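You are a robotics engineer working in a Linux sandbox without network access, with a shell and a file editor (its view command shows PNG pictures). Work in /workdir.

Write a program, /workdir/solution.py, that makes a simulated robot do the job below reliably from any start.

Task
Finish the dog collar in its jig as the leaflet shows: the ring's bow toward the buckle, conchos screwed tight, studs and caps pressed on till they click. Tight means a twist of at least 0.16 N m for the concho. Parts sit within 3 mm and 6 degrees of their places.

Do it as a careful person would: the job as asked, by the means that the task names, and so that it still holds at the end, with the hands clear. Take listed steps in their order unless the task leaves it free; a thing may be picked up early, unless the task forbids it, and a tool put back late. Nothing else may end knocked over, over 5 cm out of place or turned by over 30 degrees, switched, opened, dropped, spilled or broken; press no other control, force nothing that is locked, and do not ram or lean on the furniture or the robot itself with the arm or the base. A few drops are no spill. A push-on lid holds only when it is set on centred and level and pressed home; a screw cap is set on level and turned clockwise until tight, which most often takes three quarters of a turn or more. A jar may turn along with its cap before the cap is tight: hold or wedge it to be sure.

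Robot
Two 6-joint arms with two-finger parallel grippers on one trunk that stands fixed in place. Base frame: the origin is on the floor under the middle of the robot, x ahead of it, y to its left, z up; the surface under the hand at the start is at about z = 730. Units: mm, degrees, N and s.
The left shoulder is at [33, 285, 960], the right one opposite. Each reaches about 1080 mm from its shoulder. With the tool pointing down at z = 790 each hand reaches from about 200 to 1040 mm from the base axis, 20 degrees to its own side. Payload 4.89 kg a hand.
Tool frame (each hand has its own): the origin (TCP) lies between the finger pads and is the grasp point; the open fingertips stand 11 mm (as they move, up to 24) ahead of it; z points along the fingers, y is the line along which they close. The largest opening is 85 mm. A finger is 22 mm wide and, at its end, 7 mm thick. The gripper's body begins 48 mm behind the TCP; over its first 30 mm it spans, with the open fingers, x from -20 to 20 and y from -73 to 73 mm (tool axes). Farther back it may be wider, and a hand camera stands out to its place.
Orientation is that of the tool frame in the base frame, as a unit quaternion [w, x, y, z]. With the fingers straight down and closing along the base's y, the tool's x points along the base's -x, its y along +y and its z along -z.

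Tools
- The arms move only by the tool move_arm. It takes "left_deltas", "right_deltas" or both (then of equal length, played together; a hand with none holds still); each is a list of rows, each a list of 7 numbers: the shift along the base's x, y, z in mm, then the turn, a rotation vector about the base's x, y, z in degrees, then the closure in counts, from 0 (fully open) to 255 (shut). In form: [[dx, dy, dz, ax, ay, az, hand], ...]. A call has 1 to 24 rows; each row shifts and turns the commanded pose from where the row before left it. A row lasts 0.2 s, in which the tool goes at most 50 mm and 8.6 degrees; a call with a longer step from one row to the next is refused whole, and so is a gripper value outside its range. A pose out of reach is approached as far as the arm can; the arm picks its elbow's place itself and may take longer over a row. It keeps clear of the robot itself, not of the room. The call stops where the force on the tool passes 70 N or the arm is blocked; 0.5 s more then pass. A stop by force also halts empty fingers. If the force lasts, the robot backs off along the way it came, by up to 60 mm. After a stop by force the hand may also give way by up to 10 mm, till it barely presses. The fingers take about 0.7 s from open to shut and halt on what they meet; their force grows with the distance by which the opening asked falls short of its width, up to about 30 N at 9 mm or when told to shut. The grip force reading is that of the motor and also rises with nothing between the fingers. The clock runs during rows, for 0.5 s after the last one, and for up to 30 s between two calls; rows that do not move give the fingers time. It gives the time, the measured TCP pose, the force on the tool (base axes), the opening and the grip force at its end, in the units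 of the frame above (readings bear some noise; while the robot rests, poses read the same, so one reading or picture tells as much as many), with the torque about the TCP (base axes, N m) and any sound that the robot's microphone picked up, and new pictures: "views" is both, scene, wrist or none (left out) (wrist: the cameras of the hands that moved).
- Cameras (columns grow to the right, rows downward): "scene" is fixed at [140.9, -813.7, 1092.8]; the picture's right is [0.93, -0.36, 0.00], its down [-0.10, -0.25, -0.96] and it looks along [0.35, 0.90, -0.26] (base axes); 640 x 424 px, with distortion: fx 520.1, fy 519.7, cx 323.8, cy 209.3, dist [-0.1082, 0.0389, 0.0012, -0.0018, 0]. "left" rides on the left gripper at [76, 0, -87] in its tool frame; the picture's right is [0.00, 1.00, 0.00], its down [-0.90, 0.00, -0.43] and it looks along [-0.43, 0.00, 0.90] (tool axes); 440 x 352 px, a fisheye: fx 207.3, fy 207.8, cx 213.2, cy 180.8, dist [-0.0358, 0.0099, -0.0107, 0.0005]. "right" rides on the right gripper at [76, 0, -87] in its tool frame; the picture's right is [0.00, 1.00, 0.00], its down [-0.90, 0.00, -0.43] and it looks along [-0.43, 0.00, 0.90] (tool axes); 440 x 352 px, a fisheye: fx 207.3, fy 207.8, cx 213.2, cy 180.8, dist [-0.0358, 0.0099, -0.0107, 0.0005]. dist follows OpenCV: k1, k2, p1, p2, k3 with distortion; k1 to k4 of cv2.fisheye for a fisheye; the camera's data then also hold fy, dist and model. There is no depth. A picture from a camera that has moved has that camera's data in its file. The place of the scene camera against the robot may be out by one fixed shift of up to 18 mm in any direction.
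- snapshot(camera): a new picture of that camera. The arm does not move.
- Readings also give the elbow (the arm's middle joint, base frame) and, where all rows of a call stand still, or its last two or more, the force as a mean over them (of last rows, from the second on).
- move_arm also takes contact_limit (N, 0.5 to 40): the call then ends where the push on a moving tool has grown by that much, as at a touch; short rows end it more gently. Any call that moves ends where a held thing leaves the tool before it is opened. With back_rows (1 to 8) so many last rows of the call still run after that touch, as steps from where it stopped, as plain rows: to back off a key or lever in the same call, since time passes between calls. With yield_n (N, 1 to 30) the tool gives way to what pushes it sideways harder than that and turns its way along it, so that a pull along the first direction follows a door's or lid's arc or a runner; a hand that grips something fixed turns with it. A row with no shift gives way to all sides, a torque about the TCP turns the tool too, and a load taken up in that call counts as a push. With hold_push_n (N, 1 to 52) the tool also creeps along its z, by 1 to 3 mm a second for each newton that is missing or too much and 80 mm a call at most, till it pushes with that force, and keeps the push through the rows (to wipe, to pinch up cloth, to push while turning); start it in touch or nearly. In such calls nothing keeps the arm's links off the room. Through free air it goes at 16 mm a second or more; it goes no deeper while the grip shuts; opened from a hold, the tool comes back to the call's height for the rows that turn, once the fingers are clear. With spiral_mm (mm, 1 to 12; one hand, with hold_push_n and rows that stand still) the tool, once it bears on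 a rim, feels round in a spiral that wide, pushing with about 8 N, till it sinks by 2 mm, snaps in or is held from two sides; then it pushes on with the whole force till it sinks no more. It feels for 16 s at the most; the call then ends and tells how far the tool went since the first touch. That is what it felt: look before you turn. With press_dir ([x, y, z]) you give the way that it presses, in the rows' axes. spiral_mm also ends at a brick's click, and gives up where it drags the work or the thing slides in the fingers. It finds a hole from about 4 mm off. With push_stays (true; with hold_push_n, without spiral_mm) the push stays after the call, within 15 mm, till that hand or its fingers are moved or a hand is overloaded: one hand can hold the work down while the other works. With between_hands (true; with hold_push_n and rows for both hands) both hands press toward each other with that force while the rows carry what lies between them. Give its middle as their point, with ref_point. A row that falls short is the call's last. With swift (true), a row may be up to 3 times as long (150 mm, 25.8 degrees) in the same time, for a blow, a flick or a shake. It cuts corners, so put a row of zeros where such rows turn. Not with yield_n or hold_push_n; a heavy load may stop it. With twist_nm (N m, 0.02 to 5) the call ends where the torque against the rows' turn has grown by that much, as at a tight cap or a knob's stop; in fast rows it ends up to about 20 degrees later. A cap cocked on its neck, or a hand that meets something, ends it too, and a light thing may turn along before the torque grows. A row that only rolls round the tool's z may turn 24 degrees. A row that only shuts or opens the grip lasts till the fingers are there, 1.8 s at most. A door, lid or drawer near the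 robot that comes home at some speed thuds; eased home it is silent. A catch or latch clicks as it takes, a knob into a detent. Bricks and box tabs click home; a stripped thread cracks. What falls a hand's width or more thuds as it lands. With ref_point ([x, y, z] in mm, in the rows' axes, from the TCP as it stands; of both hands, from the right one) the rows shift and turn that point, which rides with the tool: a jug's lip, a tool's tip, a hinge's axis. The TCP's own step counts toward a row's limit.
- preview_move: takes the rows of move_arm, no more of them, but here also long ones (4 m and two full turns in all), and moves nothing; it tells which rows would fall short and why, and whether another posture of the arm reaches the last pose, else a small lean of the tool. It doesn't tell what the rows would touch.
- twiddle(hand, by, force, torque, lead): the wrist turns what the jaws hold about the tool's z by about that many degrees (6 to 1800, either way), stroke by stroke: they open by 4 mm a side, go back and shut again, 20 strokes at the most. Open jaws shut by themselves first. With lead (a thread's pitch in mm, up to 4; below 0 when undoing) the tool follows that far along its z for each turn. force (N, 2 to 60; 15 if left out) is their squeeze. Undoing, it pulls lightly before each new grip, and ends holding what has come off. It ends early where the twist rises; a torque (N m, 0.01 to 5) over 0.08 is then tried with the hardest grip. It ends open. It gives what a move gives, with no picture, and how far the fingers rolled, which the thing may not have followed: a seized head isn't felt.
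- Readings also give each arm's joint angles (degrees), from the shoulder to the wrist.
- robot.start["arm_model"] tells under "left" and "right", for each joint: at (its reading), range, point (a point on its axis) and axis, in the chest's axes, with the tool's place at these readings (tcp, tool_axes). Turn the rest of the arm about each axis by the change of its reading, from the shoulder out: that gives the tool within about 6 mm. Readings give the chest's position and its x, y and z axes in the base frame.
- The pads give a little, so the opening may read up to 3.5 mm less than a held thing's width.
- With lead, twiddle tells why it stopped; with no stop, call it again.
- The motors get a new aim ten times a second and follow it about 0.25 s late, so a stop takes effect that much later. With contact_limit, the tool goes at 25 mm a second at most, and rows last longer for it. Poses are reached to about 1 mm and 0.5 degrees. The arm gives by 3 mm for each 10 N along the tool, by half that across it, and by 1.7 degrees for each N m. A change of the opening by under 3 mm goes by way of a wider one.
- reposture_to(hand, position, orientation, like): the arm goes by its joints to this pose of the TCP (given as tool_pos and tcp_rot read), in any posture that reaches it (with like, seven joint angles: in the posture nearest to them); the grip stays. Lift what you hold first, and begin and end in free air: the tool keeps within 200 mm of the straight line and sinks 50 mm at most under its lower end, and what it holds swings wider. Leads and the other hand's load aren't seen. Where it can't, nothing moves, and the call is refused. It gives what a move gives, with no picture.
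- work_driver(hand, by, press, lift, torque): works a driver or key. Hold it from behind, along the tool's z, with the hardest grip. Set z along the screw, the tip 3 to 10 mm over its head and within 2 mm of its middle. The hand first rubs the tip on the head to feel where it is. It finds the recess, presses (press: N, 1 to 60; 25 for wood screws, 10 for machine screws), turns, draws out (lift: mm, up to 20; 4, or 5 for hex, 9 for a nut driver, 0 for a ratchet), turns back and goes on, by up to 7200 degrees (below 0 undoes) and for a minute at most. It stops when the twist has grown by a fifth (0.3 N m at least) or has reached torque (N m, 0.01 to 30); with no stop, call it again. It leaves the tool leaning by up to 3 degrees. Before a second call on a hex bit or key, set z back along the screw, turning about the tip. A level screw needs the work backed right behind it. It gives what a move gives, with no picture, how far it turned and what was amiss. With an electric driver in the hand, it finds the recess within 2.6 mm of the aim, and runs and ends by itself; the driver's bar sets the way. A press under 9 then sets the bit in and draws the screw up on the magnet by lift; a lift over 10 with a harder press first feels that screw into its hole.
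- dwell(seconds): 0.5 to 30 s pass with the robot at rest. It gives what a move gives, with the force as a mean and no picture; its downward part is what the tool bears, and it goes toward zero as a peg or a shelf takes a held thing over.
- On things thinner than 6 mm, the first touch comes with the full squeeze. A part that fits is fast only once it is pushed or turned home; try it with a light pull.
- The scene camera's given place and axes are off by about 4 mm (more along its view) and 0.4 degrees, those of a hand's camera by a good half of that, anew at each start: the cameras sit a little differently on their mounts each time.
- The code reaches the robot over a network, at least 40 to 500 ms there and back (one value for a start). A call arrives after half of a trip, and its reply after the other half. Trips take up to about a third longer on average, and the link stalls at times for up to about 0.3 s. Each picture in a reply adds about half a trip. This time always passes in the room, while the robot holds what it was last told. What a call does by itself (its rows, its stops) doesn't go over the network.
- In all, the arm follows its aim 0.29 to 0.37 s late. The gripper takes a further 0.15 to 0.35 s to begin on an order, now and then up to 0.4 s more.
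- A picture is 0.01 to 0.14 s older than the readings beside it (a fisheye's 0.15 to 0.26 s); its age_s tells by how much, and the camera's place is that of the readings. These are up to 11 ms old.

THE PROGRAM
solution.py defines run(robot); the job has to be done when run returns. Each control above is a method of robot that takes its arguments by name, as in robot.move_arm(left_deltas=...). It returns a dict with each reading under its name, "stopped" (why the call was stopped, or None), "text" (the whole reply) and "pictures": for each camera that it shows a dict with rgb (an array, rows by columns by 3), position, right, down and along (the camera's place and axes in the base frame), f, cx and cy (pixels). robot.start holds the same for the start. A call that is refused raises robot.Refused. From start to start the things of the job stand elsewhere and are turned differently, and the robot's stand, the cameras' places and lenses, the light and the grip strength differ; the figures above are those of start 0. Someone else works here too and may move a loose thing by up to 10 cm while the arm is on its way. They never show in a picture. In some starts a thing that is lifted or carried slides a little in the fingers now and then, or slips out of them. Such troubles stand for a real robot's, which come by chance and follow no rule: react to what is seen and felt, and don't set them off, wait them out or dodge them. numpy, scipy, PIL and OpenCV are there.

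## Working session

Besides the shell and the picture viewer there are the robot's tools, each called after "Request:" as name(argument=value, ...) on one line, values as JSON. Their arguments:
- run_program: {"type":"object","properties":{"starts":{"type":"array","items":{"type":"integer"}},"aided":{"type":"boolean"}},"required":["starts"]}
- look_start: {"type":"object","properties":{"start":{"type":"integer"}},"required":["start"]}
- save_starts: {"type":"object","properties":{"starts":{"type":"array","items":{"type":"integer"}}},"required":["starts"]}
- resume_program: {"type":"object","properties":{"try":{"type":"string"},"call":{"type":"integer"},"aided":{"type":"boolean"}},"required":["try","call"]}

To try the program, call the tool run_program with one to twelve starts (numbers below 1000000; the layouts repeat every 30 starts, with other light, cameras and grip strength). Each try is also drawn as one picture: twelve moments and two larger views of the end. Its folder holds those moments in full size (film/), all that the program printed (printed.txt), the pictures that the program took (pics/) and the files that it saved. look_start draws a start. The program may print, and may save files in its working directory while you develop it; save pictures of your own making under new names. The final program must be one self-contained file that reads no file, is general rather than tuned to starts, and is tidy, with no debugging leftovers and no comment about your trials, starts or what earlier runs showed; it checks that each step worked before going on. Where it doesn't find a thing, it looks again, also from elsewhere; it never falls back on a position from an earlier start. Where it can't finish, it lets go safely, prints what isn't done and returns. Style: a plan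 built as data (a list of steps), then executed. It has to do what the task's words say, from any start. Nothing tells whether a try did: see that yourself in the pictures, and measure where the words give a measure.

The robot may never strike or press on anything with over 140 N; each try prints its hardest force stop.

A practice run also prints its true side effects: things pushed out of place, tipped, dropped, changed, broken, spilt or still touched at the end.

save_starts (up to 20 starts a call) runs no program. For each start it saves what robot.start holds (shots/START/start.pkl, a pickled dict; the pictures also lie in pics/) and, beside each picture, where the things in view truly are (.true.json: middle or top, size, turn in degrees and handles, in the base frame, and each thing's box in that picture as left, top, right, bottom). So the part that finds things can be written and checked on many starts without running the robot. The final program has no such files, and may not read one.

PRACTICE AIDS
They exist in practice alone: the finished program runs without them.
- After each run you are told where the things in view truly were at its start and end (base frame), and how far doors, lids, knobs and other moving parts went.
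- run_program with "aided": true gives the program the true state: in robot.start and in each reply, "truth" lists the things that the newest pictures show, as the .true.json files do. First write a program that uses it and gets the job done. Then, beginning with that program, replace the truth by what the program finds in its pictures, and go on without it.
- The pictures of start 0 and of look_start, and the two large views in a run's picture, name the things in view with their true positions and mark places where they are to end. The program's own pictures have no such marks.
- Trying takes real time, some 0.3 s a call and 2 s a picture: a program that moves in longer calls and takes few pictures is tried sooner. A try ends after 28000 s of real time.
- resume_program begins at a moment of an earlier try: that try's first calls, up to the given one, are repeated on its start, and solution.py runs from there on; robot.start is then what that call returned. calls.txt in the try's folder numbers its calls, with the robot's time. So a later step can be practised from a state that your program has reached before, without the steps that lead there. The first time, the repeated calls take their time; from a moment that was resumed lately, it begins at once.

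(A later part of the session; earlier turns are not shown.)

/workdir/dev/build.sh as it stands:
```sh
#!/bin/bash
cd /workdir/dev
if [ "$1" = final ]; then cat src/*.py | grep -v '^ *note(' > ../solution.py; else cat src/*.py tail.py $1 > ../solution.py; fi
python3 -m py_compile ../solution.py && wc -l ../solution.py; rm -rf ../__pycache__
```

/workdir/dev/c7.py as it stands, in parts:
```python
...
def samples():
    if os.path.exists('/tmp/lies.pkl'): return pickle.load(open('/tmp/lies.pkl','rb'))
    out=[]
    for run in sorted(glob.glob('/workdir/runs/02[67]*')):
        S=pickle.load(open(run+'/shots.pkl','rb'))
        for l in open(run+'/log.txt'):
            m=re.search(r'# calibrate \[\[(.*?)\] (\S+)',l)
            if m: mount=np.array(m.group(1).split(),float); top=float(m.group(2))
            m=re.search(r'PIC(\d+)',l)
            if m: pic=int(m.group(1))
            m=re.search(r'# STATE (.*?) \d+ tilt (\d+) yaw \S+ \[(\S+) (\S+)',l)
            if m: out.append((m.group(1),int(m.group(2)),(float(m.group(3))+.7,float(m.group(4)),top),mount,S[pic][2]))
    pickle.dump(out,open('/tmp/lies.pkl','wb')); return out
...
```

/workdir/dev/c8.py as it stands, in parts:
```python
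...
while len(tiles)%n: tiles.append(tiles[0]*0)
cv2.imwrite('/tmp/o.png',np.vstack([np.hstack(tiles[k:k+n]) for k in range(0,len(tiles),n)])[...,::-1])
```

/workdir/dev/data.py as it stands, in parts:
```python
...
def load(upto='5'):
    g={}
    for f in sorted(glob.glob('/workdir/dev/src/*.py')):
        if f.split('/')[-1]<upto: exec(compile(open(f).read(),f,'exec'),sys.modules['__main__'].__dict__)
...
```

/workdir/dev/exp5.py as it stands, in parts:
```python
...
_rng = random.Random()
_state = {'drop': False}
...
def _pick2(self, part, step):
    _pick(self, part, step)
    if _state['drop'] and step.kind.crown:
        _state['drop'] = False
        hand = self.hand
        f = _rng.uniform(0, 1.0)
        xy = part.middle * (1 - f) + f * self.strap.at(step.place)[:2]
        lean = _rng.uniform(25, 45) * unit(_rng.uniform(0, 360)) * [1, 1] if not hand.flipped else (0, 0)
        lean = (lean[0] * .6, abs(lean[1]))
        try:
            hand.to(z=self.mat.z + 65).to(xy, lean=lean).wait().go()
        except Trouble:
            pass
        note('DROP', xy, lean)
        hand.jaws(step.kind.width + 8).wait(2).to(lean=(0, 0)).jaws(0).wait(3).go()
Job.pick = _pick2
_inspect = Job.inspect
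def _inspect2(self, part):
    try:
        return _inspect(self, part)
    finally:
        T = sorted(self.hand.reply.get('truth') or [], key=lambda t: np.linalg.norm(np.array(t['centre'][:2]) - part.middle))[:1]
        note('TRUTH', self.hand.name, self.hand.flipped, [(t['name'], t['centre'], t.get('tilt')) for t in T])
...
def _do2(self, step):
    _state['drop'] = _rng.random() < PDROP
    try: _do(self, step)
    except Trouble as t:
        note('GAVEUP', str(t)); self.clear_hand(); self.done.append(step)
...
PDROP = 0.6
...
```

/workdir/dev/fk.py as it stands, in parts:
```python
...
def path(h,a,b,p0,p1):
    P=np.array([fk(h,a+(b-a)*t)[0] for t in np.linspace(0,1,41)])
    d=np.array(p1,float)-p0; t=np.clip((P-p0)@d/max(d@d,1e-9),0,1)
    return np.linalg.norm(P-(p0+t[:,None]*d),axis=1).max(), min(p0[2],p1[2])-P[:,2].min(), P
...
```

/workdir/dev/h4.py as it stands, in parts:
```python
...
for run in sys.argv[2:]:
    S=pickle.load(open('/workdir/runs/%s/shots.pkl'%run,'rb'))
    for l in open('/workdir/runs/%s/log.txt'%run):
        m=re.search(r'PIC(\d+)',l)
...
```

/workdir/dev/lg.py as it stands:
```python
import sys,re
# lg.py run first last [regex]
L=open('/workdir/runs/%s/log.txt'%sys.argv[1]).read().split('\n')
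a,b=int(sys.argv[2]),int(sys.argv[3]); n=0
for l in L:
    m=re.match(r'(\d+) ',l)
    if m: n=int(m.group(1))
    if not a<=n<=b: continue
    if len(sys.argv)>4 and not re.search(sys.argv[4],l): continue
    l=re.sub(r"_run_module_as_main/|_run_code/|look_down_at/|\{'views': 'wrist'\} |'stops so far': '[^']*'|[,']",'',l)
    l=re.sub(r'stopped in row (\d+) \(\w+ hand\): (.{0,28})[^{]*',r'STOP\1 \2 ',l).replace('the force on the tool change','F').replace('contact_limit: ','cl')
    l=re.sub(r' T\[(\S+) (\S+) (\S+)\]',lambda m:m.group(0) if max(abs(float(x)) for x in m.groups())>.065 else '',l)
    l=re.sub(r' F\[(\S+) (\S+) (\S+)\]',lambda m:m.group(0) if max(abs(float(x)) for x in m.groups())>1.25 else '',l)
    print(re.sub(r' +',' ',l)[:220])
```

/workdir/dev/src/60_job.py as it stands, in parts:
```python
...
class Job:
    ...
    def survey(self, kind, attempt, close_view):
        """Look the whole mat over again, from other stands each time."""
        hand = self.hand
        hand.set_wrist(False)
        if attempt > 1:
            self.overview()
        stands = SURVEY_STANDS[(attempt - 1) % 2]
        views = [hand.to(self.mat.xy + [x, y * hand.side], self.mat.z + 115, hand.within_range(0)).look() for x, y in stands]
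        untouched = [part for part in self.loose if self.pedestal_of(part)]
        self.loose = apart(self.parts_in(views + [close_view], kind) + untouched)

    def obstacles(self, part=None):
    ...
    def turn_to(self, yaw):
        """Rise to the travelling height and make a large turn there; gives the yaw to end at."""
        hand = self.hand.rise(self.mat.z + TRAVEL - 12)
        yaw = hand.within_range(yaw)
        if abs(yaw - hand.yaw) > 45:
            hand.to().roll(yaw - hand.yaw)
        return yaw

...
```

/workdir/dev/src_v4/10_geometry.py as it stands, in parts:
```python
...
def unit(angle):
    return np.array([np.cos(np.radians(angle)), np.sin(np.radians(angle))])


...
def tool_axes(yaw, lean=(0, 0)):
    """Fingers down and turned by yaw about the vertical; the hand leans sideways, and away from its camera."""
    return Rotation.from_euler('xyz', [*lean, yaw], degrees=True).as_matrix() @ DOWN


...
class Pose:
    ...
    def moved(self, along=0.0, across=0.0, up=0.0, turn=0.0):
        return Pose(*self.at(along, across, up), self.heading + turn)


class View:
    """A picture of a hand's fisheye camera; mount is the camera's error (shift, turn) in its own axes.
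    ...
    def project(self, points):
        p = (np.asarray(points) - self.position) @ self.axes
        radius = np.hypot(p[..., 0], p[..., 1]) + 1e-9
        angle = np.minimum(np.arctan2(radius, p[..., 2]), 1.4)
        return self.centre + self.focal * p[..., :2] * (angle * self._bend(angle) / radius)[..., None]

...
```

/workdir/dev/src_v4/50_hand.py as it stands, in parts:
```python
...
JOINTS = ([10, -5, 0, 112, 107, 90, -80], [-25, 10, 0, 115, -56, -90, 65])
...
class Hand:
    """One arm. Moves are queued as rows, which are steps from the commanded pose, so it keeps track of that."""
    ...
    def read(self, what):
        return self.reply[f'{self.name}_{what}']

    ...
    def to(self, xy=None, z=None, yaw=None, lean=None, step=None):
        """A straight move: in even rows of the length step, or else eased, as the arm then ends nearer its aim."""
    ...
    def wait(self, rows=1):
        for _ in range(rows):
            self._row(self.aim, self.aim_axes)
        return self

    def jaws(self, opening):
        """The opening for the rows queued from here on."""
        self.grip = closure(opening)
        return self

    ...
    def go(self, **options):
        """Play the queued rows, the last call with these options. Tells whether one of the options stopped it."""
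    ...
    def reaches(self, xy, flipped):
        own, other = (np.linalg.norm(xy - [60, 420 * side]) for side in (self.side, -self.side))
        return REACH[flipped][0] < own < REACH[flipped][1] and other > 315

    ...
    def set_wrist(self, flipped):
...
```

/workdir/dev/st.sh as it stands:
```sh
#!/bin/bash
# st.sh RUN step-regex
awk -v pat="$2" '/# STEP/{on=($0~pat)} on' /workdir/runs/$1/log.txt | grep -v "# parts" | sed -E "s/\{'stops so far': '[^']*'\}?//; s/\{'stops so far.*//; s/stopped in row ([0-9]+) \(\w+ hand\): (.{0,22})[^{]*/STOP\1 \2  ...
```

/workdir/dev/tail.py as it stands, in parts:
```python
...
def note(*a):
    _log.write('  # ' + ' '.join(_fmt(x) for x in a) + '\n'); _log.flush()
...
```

```bash
cd /workdir/dev; python3 - <<'E'
s=open('exp5.py').read()
a=s.index("        lean = _rng.uniform(25"); b=s.index("Job.pick = _pick2")
s=s[:a]+'''        hand.set_wrist(False)
        yaws = [y for y in -90 * hand.side + np.array([_rng.uniform(-70, 70) for _ in range(20)]) if hand.reaches(xy + 240 * unit(y), False)]
        yaw = self.turn_to(yaws[0] if yaws else -90 * hand.side)
        lean = (0, _rng.uniform(60, 80) if yaws else 0)
        note('DROP', xy, yaw, lean)
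        hand.to(z=self.mat.z + 100).to(xy + 20 * unit(yaw), yaw=yaw, lean=lean).to(z=self.mat.z + 65).wait().go()
        hand.jaws(step.kind.width + 8).wait(2).to(z=self.mat.z + 100).to(self.mat.xy + [40, 0], lean=(0, 0)).jaws(0).wait(3).go()
'''+s[b:]
s=s.replace('''        return _inspect(self, part)
''','''        tilt, pose = _inspect(self, part)
        if tilt == 90 and _state.pop('wrong', False):
            note('WRONG'); pose = pose.moved(turn=180)
        return tilt, pose
''').replace("    _state['drop'] = _rng.random() < PDROP\n","    _state['drop'] = _rng.random() < PDROP; _state['wrong'] = _rng.random() < 0.35\n")
open('exp5.py','w').write(s)
E
./build.sh exp5.py
```

```text
1389 ../solution.py
```

Request:
run_program(starts=[0,9], aided=true)

```text
start 0: the program ran to its end; ended at 1342 s after 444 calls; force stops 0; side effects: none; picture: runs/030_start0/film.png
truly, at the start (base frame, mm): dee ring middle [340.0, 281.0, 755.0], turned -90.0 degrees; ring keeper middle [270.0, 276.0, 757.0], turned -90.0 degrees; leather rosette middle [340.0, -4.0, 754.0], turned -90.0 degrees; leather rosette middle [340.0, -74.0, 754.0], turned -90.0 degrees; leather rosette middle [340.0, -144.0, 754.0], turned -90.0 degrees; rivet cap middle [340.0, 206.0, 757.0], turned -90.0 degrees; rivet cap middle [270.0, 206.0, 757.0], turned -90.0 degrees; cone stud middle [340.0, 136.0, 759.0], turned -90.0 degrees; cone stud middle [270.0, 136.0, 759.0], turned -90.0 degrees; cone stud middle [340.0, 66.0, 759.0], turned -90.0 degrees; cone stud middle [270.0, 66.0, 759.0], turned -90.0 degrees; concho middle [270.0, -4.0, 758.0], turned -90.0 degrees; concho middle [270.0, -74.0, 758.0], turned -90.0 degrees; concho middle [270.0, -144.0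, 758.0], turned -90.0 degrees; turquoise stud middle [340.0, -214.0, 758.0], turned -90.0 degrees; turquoise stud middle [270.0, -214.0, 758.0], turned -90.0 degrees
truly, at the end (base frame, mm): dee ring middle [436.0, 223.0, 764.0], turned -91.0 degrees; ring keeper middle [436.0, 206.0, 765.0], turned -90.0 degrees; leather rosette middle [435.0, 97.0, 763.0], turned -92.0 degrees; leather rosette middle [436.0, -4.0, 763.0], turned -90.0 degrees; leather rosette middle [435.0, -103.0, 763.0], turned -89.0 degrees; rivet cap middle [435.0, 191.0, 769.0], turned -89.0 degrees; rivet cap middle [435.0, 222.0, 769.0], turned -90.0 degrees; cone stud middle [435.0, 32.0, 768.0], turned -90.0 degrees; cone stud middle [435.0, 160.0, 768.0], turned -90.0 degrees; cone stud middle [435.0, -40.0, 768.0], turned -90.0 degrees; cone stud middle [436.0, -168.0, 768.0], turned 168.0 degrees; concho middle [435.0, 96.0, 772.0], turned 160.0 degrees; concho middle [435.0, -4.0, 772.0], turned -72.0 degrees; concho middle [435.0, -104.0, 772.0], turned -90.0 degrees; turquoise stud middle [435.0, 132.0, 767.0], turned 70.0 degrees; turquoise stud middle [435.0, -68.0, 767.0], turned -90.0 degrees
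rivet cap at +225.5 mm: the left wrist could not be turned over
rivet cap at +194.5 mm: the rivet cap slipped out of the fingers
concho at +100 mm: the concho slipped out of the fingers
concho at +0 mm: the concho slipped out of the fingers
concho at +0 mm: the fingers closed to 17.2 mm on the concho
concho at +0 mm: the fingers met something on the way down to the concho
cone at -36 mm: the cone slipped out of the fingers
cone at -164 mm: the cone slipped out of the fingers
cone at -164 mm: the cone slipped out of the fingers
stone at +136 mm: the stone slipped out of the fingers
stone at +64 mm: the stone slipped out of the fingers
stone at +64 mm: the stray stone is not where it was seen
stone at +64 mm: the fingers met something on the way down to the fallen stone
stone at +64 mm: the fingers met something on the way down to the fallen stone
stone at +64 mm: the fingers met something on the way down to the fallen stone
stone at -64 mm: the right wrist could not be turned over
The collar is finished.

start 9: the program ran to its end; ended at 1416 s after 461 calls; force stops 0; side effects: none; picture: runs/030_start9/film.png
truly, at the start (base frame, mm): dee ring middle [390.0, 181.0, 755.0], turned -90.0 degrees; ring keeper middle [320.0, 176.0, 757.0], turned -90.0 degrees; leather rosette middle [390.0, -104.0, 754.0], turned -90.0 degrees; leather rosette middle [390.0, -174.0, 754.0], turned -90.0 degrees; leather rosette middle [390.0, -244.0, 754.0], turned -90.0 degrees; rivet cap middle [390.0, 106.0, 757.0], turned -90.0 degrees; rivet cap middle [320.0, 106.0, 757.0], turned -90.0 degrees; cone stud middle [390.0, 36.0, 759.0], turned -90.0 degrees; cone stud middle [320.0, 36.0, 759.0], turned -90.0 degrees; cone stud middle [390.0, -34.0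, 759.0], turned -90.0 degrees; cone stud middle [320.0, -34.0, 759.0], turned -90.0 degrees; concho middle [320.0, -104.0, 758.0], turned -90.0 degrees; concho middle [320.0, -174.0, 758.0], turned -90.0 degrees; concho middle [320.0, -244.0, 758.0], turned -90.0 degrees; turquoise stud middle [390.0, -314.0, 758.0], turned -90.0 degrees; turquoise stud middle [320.0, -314.0, 758.0], turned -90.0 degrees
truly, at the end (base frame, mm): dee ring middle [484.0, 120.0, 764.0], turned -91.0 degrees; ring keeper middle [485.0, 104.0, 765.0], turned -90.0 degrees; leather rosette middle [485.0, -6.0, 763.0], turned -89.0 degrees; leather rosette middle [485.0, -106.0, 763.0], turned -90.0 degrees; leather rosette middle [485.0, -206.0, 763.0], turned -90.0 degrees; rivet cap middle [485.0, 119.0, 769.0], turned -90.0 degrees; rivet cap middle [485.0, 88.0, 769.0], turned -171.0 degrees; cone stud middle [485.0, -70.0, 768.0], turned 161.0 degrees; cone stud middle [485.0, 58.0, 768.0], turned -90.0 degrees; cone stud middle [485.0, -142.0, 768.0], turned -90.0 degrees; cone stud middle [485.0, -270.0, 768.0], turned -113.0 degrees; concho middle [485.0, -6.0, 772.0], turned -30.0 degrees; concho middle [485.0, -106.0, 772.0], turned -90.0 degrees; concho middle [485.0, -206.0, 772.0], turned -96.0 degrees; turquoise stud middle [485.0, 30.0, 767.0], turned -90.0 degrees; turquoise stud middle [485.0, -42.0, 767.0], turned -89.0 degrees
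rivet cap at +225.5 mm: the rivet cap slipped out of the fingers
rivet cap at +194.5 mm: the rivet cap slipped out of the fingers
concho at +100 mm: the concho slipped out of the fingers
concho at +0 mm: the left arm did not get there: out of reach
concho at -100 mm: the concho slipped out of the fingers
concho at -100 mm: the fingers met something on the way down to the concho
cone at +164 mm: the right arm did not get there: out of reach
cone at +36 mm: the cone slipped out of the fingers
cone at +36 mm: the cone slipped out of the fingers
cone at -36 mm: the cone slipped out of the fingers
cone at -164 mm: the cone slipped out of the fingers
cone at -164 mm: the fingers met something on the way down to the fallen cone
stone at +136 mm: the right arm did not get there: out of reach
stone at -64 mm: the right wrist could not be turned over
stone at -136 mm: the right wrist could not be turned over
The collar is finished.
```

```bash
cd /workdir; for r in 030_start0 030_start9; do python3 dev/lg.py $r 0 999 'STEP (riv|con|sto)|DROP|LIES|TRUTH|TROUBLE|GAVE|WRONG|REFUSED' | sed -E 's/ # //; s/\.00//g; s/\.[0-9]+//g; s/TRUTH/T/; s/rivet //; s/ stud//; s/TROUBLE the//' | tr '\n' '|' | sed 's/STEP/\n/g'; echo; done
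```

```text
 cap at +225 mm|REFUSED [[440 200 1020] [380 440 920]]|REFUSED [[400 120 1040] [320 400 900]]|REFUSED [[440 400 920] [440 400 920]]| left wrist could not be turned over|
 cap at +194 mm|LIES 0 <305 99 750 h190>|T left False [[cap [306 99 749] 0]]|DROP [311 103] -145 [0 75]| cap slipped out of the fingers|LIES 0 <289 84 750 h170>|T left False [[cap [290 84 749] 0]]|
 concho at +100 mm|DROP [420 86] -122 [0 64]| concho slipped out of the fingers|LIES 0 <420 92 767 h90>|T left False [[concho [421 92 771] 18]]|
 concho at +0 mm|DROP [371 -31] -64 [0 78]| concho slipped out of the fingers|LIES 180 <377 -55 750 h0>|T left False [[concho [376 -55 751] 160]]| fingers closed to 17 mm on the concho|LIES 180 <370 -54 750 h-45>|T left False [[concho [371 -53 751] 161]]|LIES 180 <296 133 750 h-90>|T left False [[concho [297 132 751] 161]]|LIES 90 <307 112 750 h100>|T left False [[concho [307 113 757] 90]]|LIES 0 <306 106 750 h-90>|T left False [[concho [306 106 750] 0]]| fingers met something on the way down to the concho|LIES 0 <275 94 750 h90>|T left False [[concho [275 94 750] 0]]|
 concho at -100 mm|
 cone at +164 mm|
 cone at +36 mm|
 cone at -36 mm|DROP [318 34] -65 [0 66]| cone slipped out of the fingers|
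 cone at -164 mm|LIES 135 <320 24 750 h-54>|T left False [[cone [321 24 750] 124]]|LIES 0 <305 41 750 h-90>|T left False [[cone [305 41 751] 0]]|DROP [351 -34] -67 [0 79]| cone slipped out of the fingers|LIES 90 <333 -45 750 h300>|T left False [[cone [334 -46 751] 90]]| cone slipped out of the fingers|LIES 0 <307 47 750 h90>|T left False [[cone [307 47 751] 0]]|
 stone at +136 mm|DROP [346 -189] -23 [0 68]| stone slipped out of the fingers|LIES 90 <368 -194 750 h170>|WRONG|T left False [[turquoise [369 -195 752] 90]]|LIES 180 <304 110 750 h45>|T left False [[turquoise [304 110 750] 180]]|LIES 90 <305 112 750 h90>|T left False [[turquoise [305 112 752] 90]]|LIES 0 <303 110 750 h130>|T left False [[turquoise [303 111 750] 0]]|
 stone at +64 mm|DROP [400 -70] 140 [0 74]| stone slipped out of the fingers|T right False [[concho [435 -104 772] 0]]| stray stone is not where it was seen|LIES 90 <382 -51 750 h670>|T right False [[cone [435 -40 768] 0]]| fingers met something on the way down to the fallen stone|LIES 90 <383 -51 750 h310>|T right False [[cone [435 -40 768] 0]]| fingers met something on the way down to the fallen stone|LIES 90 <383 -51 750 h310>|T right False [[cone [435 -40 768] 0]]| fingers met something on the way down to the fallen stone|GAVEUP gave up on the stone at +64 mm|
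 stone at -64 mm|REFUSED [[440 200 1020] [380 440 920]]|REFUSED [[400 120 1040] [320 400 900]]|REFUSED [[440 400 920] [440 400 920]]| right wrist could not be turned over|LIES 0 <306 -249 750 h370>|T right False [[turquoise [305 -250 750] 0]]|
 stone at -136 mm|

 cap at +225 mm|DROP [404 114] -94 [0 65]| cap slipped out of the fingers|
 cap at +194 mm|LIES 90 <405 90 750 h90>|T left False [[cap [404 90 751] 90]]|LIES 0 <354 84 750 h130>|T left False [[cap [354 84 749] 0]]|DROP [408 87] -127 [0 73]| cap slipped out of the fingers|LIES 0 <390 68 750 h350>|T left False [[cap [390 67 749] 0]]|
 concho at +100 mm|DROP [389 -61] -44 [0 60]| concho slipped out of the fingers|LIES 0 <383 -52 750 h90>|T left False [[concho [382 -53 750] 0]]|
 concho at +0 mm|DROP [434 -125] -94 [0 79]| left arm did not get there: out of reach|LIES 0 <354 70 750 h90>|T left False [[concho [354 69 750] 0]]|
 concho at -100 mm|DROP [369 -231] -90 [0 0]| concho slipped out of the fingers|LIES 0 <369 -251 750 h90>|T left False [[concho [369 -253 750] 0]]| fingers met something on the way down to the concho|LIES 0 <316 -281 750 h90>|T right False [[concho [317 -281 750] 0]]|
 cone at +164 mm|DROP [475 56] 66 [0 76]| right arm did not get there: out of reach|LIES 0 <355 72 750 h90>|T right False [[cone [356 73 751] 0]]|
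 cone at +36 mm|DROP [390 34] 99 [0 70]| cone slipped out of the fingers|LIES 0 <396 22 750 h90>|T right False [[cone [396 23 751] 0]]| cone slipped out of the fingers|LIES 0 <405 15 750 h90>|T right False [[cone [406 17 751] 0]]|
 cone at -36 mm|DROP [367 -66] 102 [0 63]| cone slipped out of the fingers|
 cone at -164 mm|LIES 135 <367 -54 750 h111>|T right False [[cone [367 -52 750] 124]]|LIES 0 <358 -4 750 h90>|T right False [[cone [358 -4 751] 0]]|DROP [373 -37] 57 [0 61]| cone slipped out of the fingers|LIES 135 <375 -26 750 h31>|T right False [[cone [377 -25 750] 124]]| fingers met something on the way down to the fallen cone|LIES 135 <375 -26 750 h29>|T right False [[cone [377 -25 750] 124]]|LIES 0 <353 -9 750 h90>|T right False [[cone [353 -9 751] 0]]|
 stone at +136 mm|DROP [432 -156] 146 [0 77]| right arm did not get there: out of reach|LIES 0 <357 -347 750 h130>|T right False [[turquoise [358 -348 750] 0]]|
 stone at +64 mm|
 stone at -64 mm|REFUSED [[440 200 1020] [380 440 920]]|REFUSED [[400 120 1040] [320 400 900]]|REFUSED [[440 400 920] [440 400 920]]| right wrist could not be turned over|LIES 0 <358 -347 750 h130>|T right False [[cone [485 -270 768] 0]]|
 stone at -136 mm|REFUSED [[440 200 1020] [380 440 920]]|REFUSED [[400 120 1040] [320 400 900]]|REFUSED [[440 400 920] [440 400 920]]| right wrist could not be turned over|LIES 0 <357 -346 750 h310>|T right False [[cone [485 -270 768] 0]]|
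```

```bash
cd /workdir; dev/st.sh 030_start0 "concho at .0" 170 | tail -42 | head -24; echo; dev/st.sh 030_start9 "concho at -100" 170 | grep -B9 -A6 "met something"
```

```text
180 529.1 l bring/turn_over/feel_down n24 p[304.0 91.5 773.3] e[-89.8 -0.2 60.0] w26.9 
181 530.6 l bring/turn_over/feel_down n4 {cl4} p[304.1 91.3 767.8] e[-89.8 -0.2 60.0] w26.9 
182 534.3 l bring/turn_over n14 p[304.3 91.2 814.4] e[-89.8 -0.1 0.1] w36.4 
183 536.5 l inspect/look n8 p[302.6 35.2 814.7] e[-89.8 -0.2 0.2] w36.4 PIC61
 # lies 0.87 0.87 0.33 0.16 [0.50 1.50]
 # LIES 0 <306.00 106.00 750.70 h-90.0>
 # TRUTH left False [[concho [306.00 106.00 750.00] 0]]
184 539.7 l locate_place/look n11 p[432.7 -79.7 815.2] e[-89.8 -0.2 0.2] w36.4 PIC62
 # fit_strap <434.71 -4.14 761.50 h89.8>
185 543.3 l locate/look n11 p[305.4 31.0 815.2] e[-89.8 -0.2 0.2] w36.4 PIC63
 # pinpoint <305.78 106.01 744.70 h-90.0>
186 545.5 l _pick2/pick/feel_down n7 p[305.1 105.9 804.5] e[-89.8 -0.2 0.2] w0.1 
187 550.5 l _pick2/pick/feel_down n22 {cl3} p[305.8 106.2 769.0] e[-89.8 -0.2 0.1] w0.1 STOP22 the force on the tool {'stopped in row 22 (left hand)': "the force on the t
 # felt -10.45
188 553.4 l _pick2/pick/feel_down n11 p[306.4 106.0 776.2] e[-90.0 0.1 -0.1] F[-1.0 2.8 12.1] w36.3 
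189 554.5 l _pick2/pick/feel_down n6 {cl4} p[306.8 106.1 776.6] e[-90.2 0.3 -0.3] F[-0.1 0.4 3.0] w36.2 STOP2 the force on the tool {'stopped in row 2 (left hand)': "the 
 # TROUBLE the fingers met something on the way down to the concho
190 556.9 l _do2/clear_hand n7 p[305.4 106.0 815.8] e[-90.2 -0.3 -0.0] w45.3 
191 560.2 l look n13 p[433.5 -77.4 815.3] e[-90.2 -0.3 -0.0] w45.3 PIC64
192 563.5 l survey/overview/look n13 p[420.0 0.4 1051.4] e[0.3 0.0 -0.0] w45.3 PIC65
 # find_strap <433.00 -3.50 761.50 h90.0>
193 567.0 l survey/look n13 p[390.3 145.1 860.4] e[0.3 0.0 -0.0] w45.3 PIC66
194 570.5 l survey/look n14 p[390.6 -155.3 861.1] e[0.3 0.2 0.1] w45.3 PIC67
195 575.5 l inspect/look n17 p[276.0 21.4 814.7] e[-89.5 0.0 0.2] w45.3 PIC68

188 559.0 l locate_place/look n10 p[485.3 -282.5 815.0] e[-89.9 0.2 -0.5] w9.9 PIC61
 # fit_strap <486.04 -104.66 761.69 h90.0>
189 562.6 l locate/look n10 p[368.5 -328.9 815.5] e[-89.9 0.2 -0.5] w9.9 PIC62
 # pinpoint <369.75 -251.89 744.89 h90.0>
190 566.0 l _pick2/pick/feel_down n12 p[362.8 -250.8 804.7] e[-179.8 0.5 0.2] w0.1 
191 571.2 l _pick2/pick/feel_down n22 {cl3} p[363.8 -252.0 769.1] e[-179.8 0.5 0.3] w0.1 STOP22 the force on the tool {'stopped in row 22 (left hand)': "the force on the 
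 # felt -10.54
192 574.2 l _pick2/pick/feel_down n11 p[363.7 -251.9 772.4] e[-179.8 0.5 0.2] w36.1 
193 575.8 l _pick2/pick/feel_down n6 {cl4} p[363.8 -251.7 767.7] e[-179.8 0.5 0.1] w36.1 STOP4 the force on the tool {'stopped in row 4 (left hand)': "the force on the to
 # TROUBLE the fingers met something on the way down to the concho
194 578.5 l _do2/clear_hand n7 p[364.1 -251.0 814.5] e[-179.8 0.5 0.1] w44.6 
195 582.3 l look n15 p[485.4 -283.9 815.6] e[-90.0 0.1 -0.4] w44.6 PIC63
196 586.6 l survey/overview/look n17 p[419.6 0.5 1050.4] e[-0.0 -0.6 -0.5] w44.6 PIC64
 # find_strap <483.00 -101.50 761.69 h90.0>
197 590.1 l survey/look n12 p[495.1 66.9 860.8] e[-0.0 -0.6 -0.5] w44.6 PIC65
198 593.2 l survey/look n11 p[494.4 -101.6 860.7] e[-0.0 -0.6 -0.3] w44.6 PIC66
```

```bash
cd /workdir; dev/st.sh 030_start0 "cap at .225" 170 | grep -B3 -A3 "REFUSED" | head -14; grep -i -m5 "refus" runs/030_start0/calls.txt | cut -c1-600; grep -n "reposture" runs/030_start0/calls.txt | head -8 | cut -c1-300
```

```text
34 101.4 l _pick2/pick/squeeze n1 p[340.2 209.6 777.8] e[-90.0 0.0 -0.2] w11.2 
 # origin [-3.28 -0.20 25.11]
35 105.3 l bring/_pick2/set_wrist n16 p[380.2 439.9 920.3] e[-90.0 0.0 -0.2] w11.2 
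 # REFUSED [[440 200 1020] [380 440 920]]
36 107.2 l bring/_pick2/set_wrist n6 p[321.3 400.1 900.4] e[-90.0 0.0 -0.2] w11.2 
 # REFUSED [[400 120 1040] [320 400 900]]
37 109.6 l bring/_pick2/set_wrist n8 p[440.2 399.8 920.3] e[-90.0 -0.1 -0.2] w11.2 
 # REFUSED [[440 400 920] [440 400 920]]
 # TROUBLE the left wrist could not be turned over
38 115.0 l clear_hand/put_down/feel_down n18 p[305.0 103.6 785.8] e[-90.0 0.0 -0.2] w11.2 
39 117.8 l clear_hand/put_down/feel_down n10 {cl4} p[305.8 103.2 769.6] e[-90.0 -0.1 -0.2] w11.2 STOP10 the force on the tool {'stopped in row 10 (left hand)': "the force
18:18 63.6 s reposture_to
43:43 130.6 s reposture_to
393:393 1202.0 s reposture_to
408:408 1248.9 s reposture_to
424:424 1299.0 s reposture_to
435:435 1332.3 s reposture_to
```

```bash
cd /workdir/dev; cat > exp6.py <<'E'


def exp(robot):
    hand = Hand(robot, 'left'); hand.flipped = hand.read('joint angles')[5] < 0; hand.grip = 255.0
    print(hand.read('joint angles'), hand.position)
    hand.to(z=830).go()
    hand.to([380, 440], 920).go()
    print(hand.read('joint angles'), hand.position)
    x, y, z, w = map(float, Rotation.from_matrix(tool_axes(-90)).as_quat())
    for kw in (dict(like=JOINTS[0]), {}):
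        try:
            r = robot.reposture_to(hand='left', position=[440, 200, 1020], orientation=[w, x, y, z], **kw)
            print('OK', r['left_joint angles'])
        except robot.Refused as e:
            print('REFUSED', e)
_run = exp
E
./build.sh exp6.py
```

```text
1361 ../solution.py
```

Request:
resume_program(try="030_start0", call=34)

```text
start 0: the program ran to its end; ended at 105 s after 4 calls; force stops 0; side effects: collar cap is still touched; picture: runs/031_start0/film.png
truly, at the start (base frame, mm): dee ring middle [340.0, 281.0, 755.0], turned -90.0 degrees; ring keeper middle [270.0, 276.0, 757.0], turned -90.0 degrees; leather rosette middle [340.0, -4.0, 754.0], turned -90.0 degrees; leather rosette middle [340.0, -74.0, 754.0], turned -90.0 degrees; leather rosette middle [340.0, -144.0, 754.0], turned -90.0 degrees; rivet cap middle [340.0, 206.0, 757.0], turned -90.0 degrees; rivet cap middle [270.0, 206.0, 757.0], turned -90.0 degrees; cone stud middle [340.0, 136.0, 759.0], turned -90.0 degrees; cone stud middle [270.0, 136.0, 759.0], turned -90.0 degrees; cone stud middle [340.0, 66.0, 759.0], turned -90.0 degrees; cone stud middle [270.0, 66.0, 759.0], turned -90.0 degrees; concho middle [270.0, -4.0, 758.0], turned -90.0 degrees; concho middle [270.0, -74.0, 758.0], turned -90.0 degrees; concho middle [270.0, -144.0, 758.0], turned -90.0 degrees; turquoise stud middle [340.0, -214.0, 758.0], turned -90.0 degrees; turquoise stud middle [270.0, -214.0, 758.0], turned -90.0 degrees
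truly, at the end (base frame, mm): dee ring middle [435.0, 223.0, 764.0], turned -91.0 degrees; ring keeper middle [435.0, 206.0, 765.0], turned -90.0 degrees; leather rosette middle [340.0, -4.0, 754.0], turned -90.0 degrees; leather rosette middle [340.0, -74.0, 754.0], turned -90.0 degrees; leather rosette middle [340.0, -144.0, 754.0], turned -90.0 degrees; rivet cap middle [380.0, 436.0, 898.0], turned -90.0 degrees; rivet cap middle [270.0, 206.0, 757.0], turned -90.0 degrees; cone stud middle [340.0, 136.0, 759.0], turned -90.0 degrees; cone stud middle [270.0, 136.0, 759.0], turned -90.0 degrees; cone stud middle [340.0, 66.0, 759.0], turned -90.0 degrees; cone stud middle [270.0, 66.0, 759.0], turned -90.0 degrees; concho middle [270.0, -4.0, 758.0], turned -90.0 degrees; concho middle [270.0, -74.0, 758.0], turned -90.0 degrees; concho middle [270.0, -144.0, 758.0], turned -90.0 degrees; turquoise stud middle [340.0, -214.0, 758.0], turned -90.0 degrees; turquoise stud middle [270.0, -214.0, 758.0], turned -90.0 degrees
[14.4, 27.2, 0.0, 117.0, -35.8, -89.9, 104.3] [340.1 209.5 778.1]
[-28.3, 8.9, 0.0, 115.0, -56.1, -89.9, 61.6] [379.8 439.9 919. ]
REFUSED it found no way there; nothing moved
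REFUSED it found no way there; nothing moved
```

```bash
cd /workdir; awk '/# STEP/{on=($0~"stone at .64")} on' runs/030_start0/log.txt | grep "# parts" | head -2 | cut -c1-400; dev/st.sh 030_start9 "cone at .36" 150 | grep -B8 -A1 "TROUBLE" | tail -10; echo;  dev/st.sh 030_start0 "cone at -164" 150 | grep -B9 -A1 "TROUBLE" | tail -11; echo; dev/st.sh 030_start9 "cone at -164" 150 | grep -B3 -A12 "met some"
```

```text
  # parts 10 [stone<270.00 -215.61 752.70 h90.0> 0.98 stone<269.00 -286.61 752.70 h90.0> 0.97 stone<494.00 -111.61 752.70 h150.0> 0.61 stone<382.00 -57.61 752.70 h90.0> 0.50 stone<448.15 174.14 761.50 h190.0> 0.38 stone<418.11 173.20 761.50 h350.0> 0.38 stone<515.00 246.89 752.70 h110.0> 0.27 stone<420.93 149.73 761.50 h210.0> 0.22 stone<429.22 -140.40 761.50 h430.0> 0.20 stone<272.00 134.89 752.7
  # parts 9 [stone<269.00 -286.00 752.70 h90.0> 0.96 stone<383.00 -57.00 752.70 h90.0> 0.69 stone<457.65 174.04 761.50 h190.0> 0.30 stone<453.90 151.51 761.50 h370.0> 0.29 stone<491.00 -199.00 752.70 h170.0> 0.22 stone<493.00 -28.61 752.70 h430.0> 0.20 stone<417.29 150.57 761.50 h170.0> 0.19 stone<492.00 141.79 752.70 h170.0> 0.18 stone<491.00 188.79 752.70 h190.0> 0.18]
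288 874.0 r _pick2/pick/feel_down n9 p[320.5 -34.1 793.8] e[90.2 -0.6 0.2] w23.5 
289 876.3 r _pick2/pick/feel_down n7 {cl4} p[320.4 -34.6 778.7] e[90.2 -0.6 0.2] w23.5 
290 877.5 r _pick2/pick/settle n2 p[319.6 -34.4 778.7] e[90.2 -0.6 0.2] w23.5 
291 878.9 r _pick2/pick/squeeze n1 p[319.7 -34.3 777.7] e[90.2 -0.6 0.2] w12.4 
 # origin [0.44 0.67 24.80]
 # DROP [367.51 -66.26] 102.09 [0 63.16]
292 884.5 r _do2/bring/_pick2 n24 p[363.9 -46.2 810.3] e[95.7 -11.7 -62.3] w12.4 
293 890.1 r _do2/bring/_pick2 n17 p[463.7 -103.1 844.2] e[102.1 -0.7 0.2] w0.0 
 # TROUBLE the cone slipped out of the fingers
294 891.7 r _do2/clear_hand n2 p[463.7 -103.0 844.2] e[102.1 -0.7 0.2] w9.7 

272 813.2 l inspect/look n14 p[329.2 -120.6 813.6] e[-89.7 0.2 0.1] w10.0 PIC92
 # lies 0.69 0.69 0.85 0.05 [-4.50 -0.50]
 # LIES 90 <333.88 -45.50 750.70 h300.0>
 # TRUTH left False [[cone stud [334.00 -46.00 751.00] 90]]
273 818.3 l turn_over/grip_aslant/feel_down n21 p[335.7 -53.4 788.6] e[103.2 7.4 29.2] w22.7 
274 820.6 l turn_over/grip_aslant/feel_down n8 {cl4} p[335.7 -52.5 772.3] e[103.2 7.4 29.2] w22.7 
275 821.9 l turn_over/grip_aslant/squeeze n1 p[335.7 -52.6 772.6] e[103.2 7.4 29.2] w12.3 
276 826.5 l bring/turn_over/feel_down n15 p[335.5 -52.3 814.4] e[-2.7 0.2 -0.2] w12.3 
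277 830.2 l bring/turn_over/feel_down n24 p[305.3 32.5 810.1] e[-89.5 0.0 21.4] w0.0 STOP16 the held thing left th {'stopped in row 16 (left hand)': '
 # TROUBLE the cone slipped out of the fingers
278 832.5 l _do2/clear_hand n6 p[304.7 33.9 814.9] e[-89.7 -0.0 -0.2] w10.0 

 # TRUTH right False [[cone stud [377.00 -25.00 750.00] 124]]
330 1009.5 r turn_over/grip_aslant/feel_down n17 p[384.7 -23.7 788.1] e[-162.1 29.3 -8.3] w22.9 
331 1011.8 r turn_over/grip_aslant/feel_down n8 {cl4} p[384.0 -23.5 775.8] e[-162.1 29.3 -8.3] w22.9 STOP8 the force on the tool {'stopped in row 8 (r
 # TROUBLE the fingers met something on the way down to the fallen cone
332 1015.0 r _do2/clear_hand n10 p[384.1 -22.8 815.0] e[-164.0 0.6 0.5] w32.0 
333 1019.4 r look n18 p[486.4 -196.8 815.2] e[90.0 -0.8 0.5] w32.0 PIC118
334 1023.4 r survey/overview/look n15 p[420.6 0.3 1051.1] e[0.2 -0.5 -0.9] w32.0 PIC119
 # find_strap <482.00 -101.50 761.69 h90.0>
335 1027.6 r survey/look n16 p[493.0 -271.8 861.0] e[0.2 -0.5 -0.9] w32.0 PIC120
336 1030.8 r survey/look n11 p[492.9 -103.5 860.0] e[0.2 -0.5 -0.7] w32.0 PIC121
337 1033.9 r survey/look n11 p[493.5 66.9 861.7] e[0.1 -0.5 -0.7] w32.0 PIC122
338 1038.8 r inspect/look n15 p[376.1 51.0 814.9] e[90.2 -0.6 0.4] w32.0 PIC123
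 # lies 0.56 0.56 0.55 0.27 [2.00 -3.50]
 # LIES 135 <375.50 -26.00 750.89 h29.7>
 # TRUTH right False [[cone stud [377.00 -25.00 750.00] 124]]
339 1043.3 r turn_over/grip_aslant/feel_down n17 p[384.3 -23.8 788.8] e[-163.3 29.8 -7.7] w22.9 
```

```bash
cd /workdir; cat > dev/c12.py <<'E'
import sys; sys.path.insert(0,'/workdir/dev')
from c7 import *
run=sys.argv[1]; pat=sys.argv[2]; nth=int(sys.argv[3])
S=pickle.load(open('/workdir/runs/%s/shots.pkl'%run,'rb')); on=False; k=0; mounts={}
for l in open('/workdir/runs/%s/log.txt'%run):
    m=re.search(r'PIC(\d+)',l)
    if m: pic=int(m.group(1))
    m=re.search(r'# calibrate \[\[(.*?)\] (\S+)',l)
    if m: mounts[S[pic][1]]=np.array(m.group(1).split(),float)
    if '# STEP' in l: on=bool(re.search(pat,l))
    if on and '# parts' in l:
        if k==nth: break
        k+=1
P=re.findall(r'([a-z]+)<(\S+) (\S+) (\S+) \S+> ([0-9.]+)',l); T=[]
for i in (pic-2,pic-1,pic):
    v=View(S[i][2],mounts[S[i][1]]); im=np.clip(cv2.resize(np.asarray(S[i][2]['rgb']),None,fx=1.2,fy=1.2)*1.3,0,255).astype(np.uint8)
    for n,x,y,z,s in P:
        u=(v.project([float(x),float(y),float(z)+5])*1.2).astype(int); cv2.circle(im,tuple(map(int,u)),11,(255,255,0),1); cv2.putText(im,s[1:],(int(u[0])+10,int(u[1])),0,0.4,(255,0,255),1)
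    T.append(im)
cv2.imwrite('/tmp/o.png',np.hstack(T)[...,::-1])
E
python3 dev/c12.py 030_start0 "stone at .64" 0
```

```text
(no output)
```

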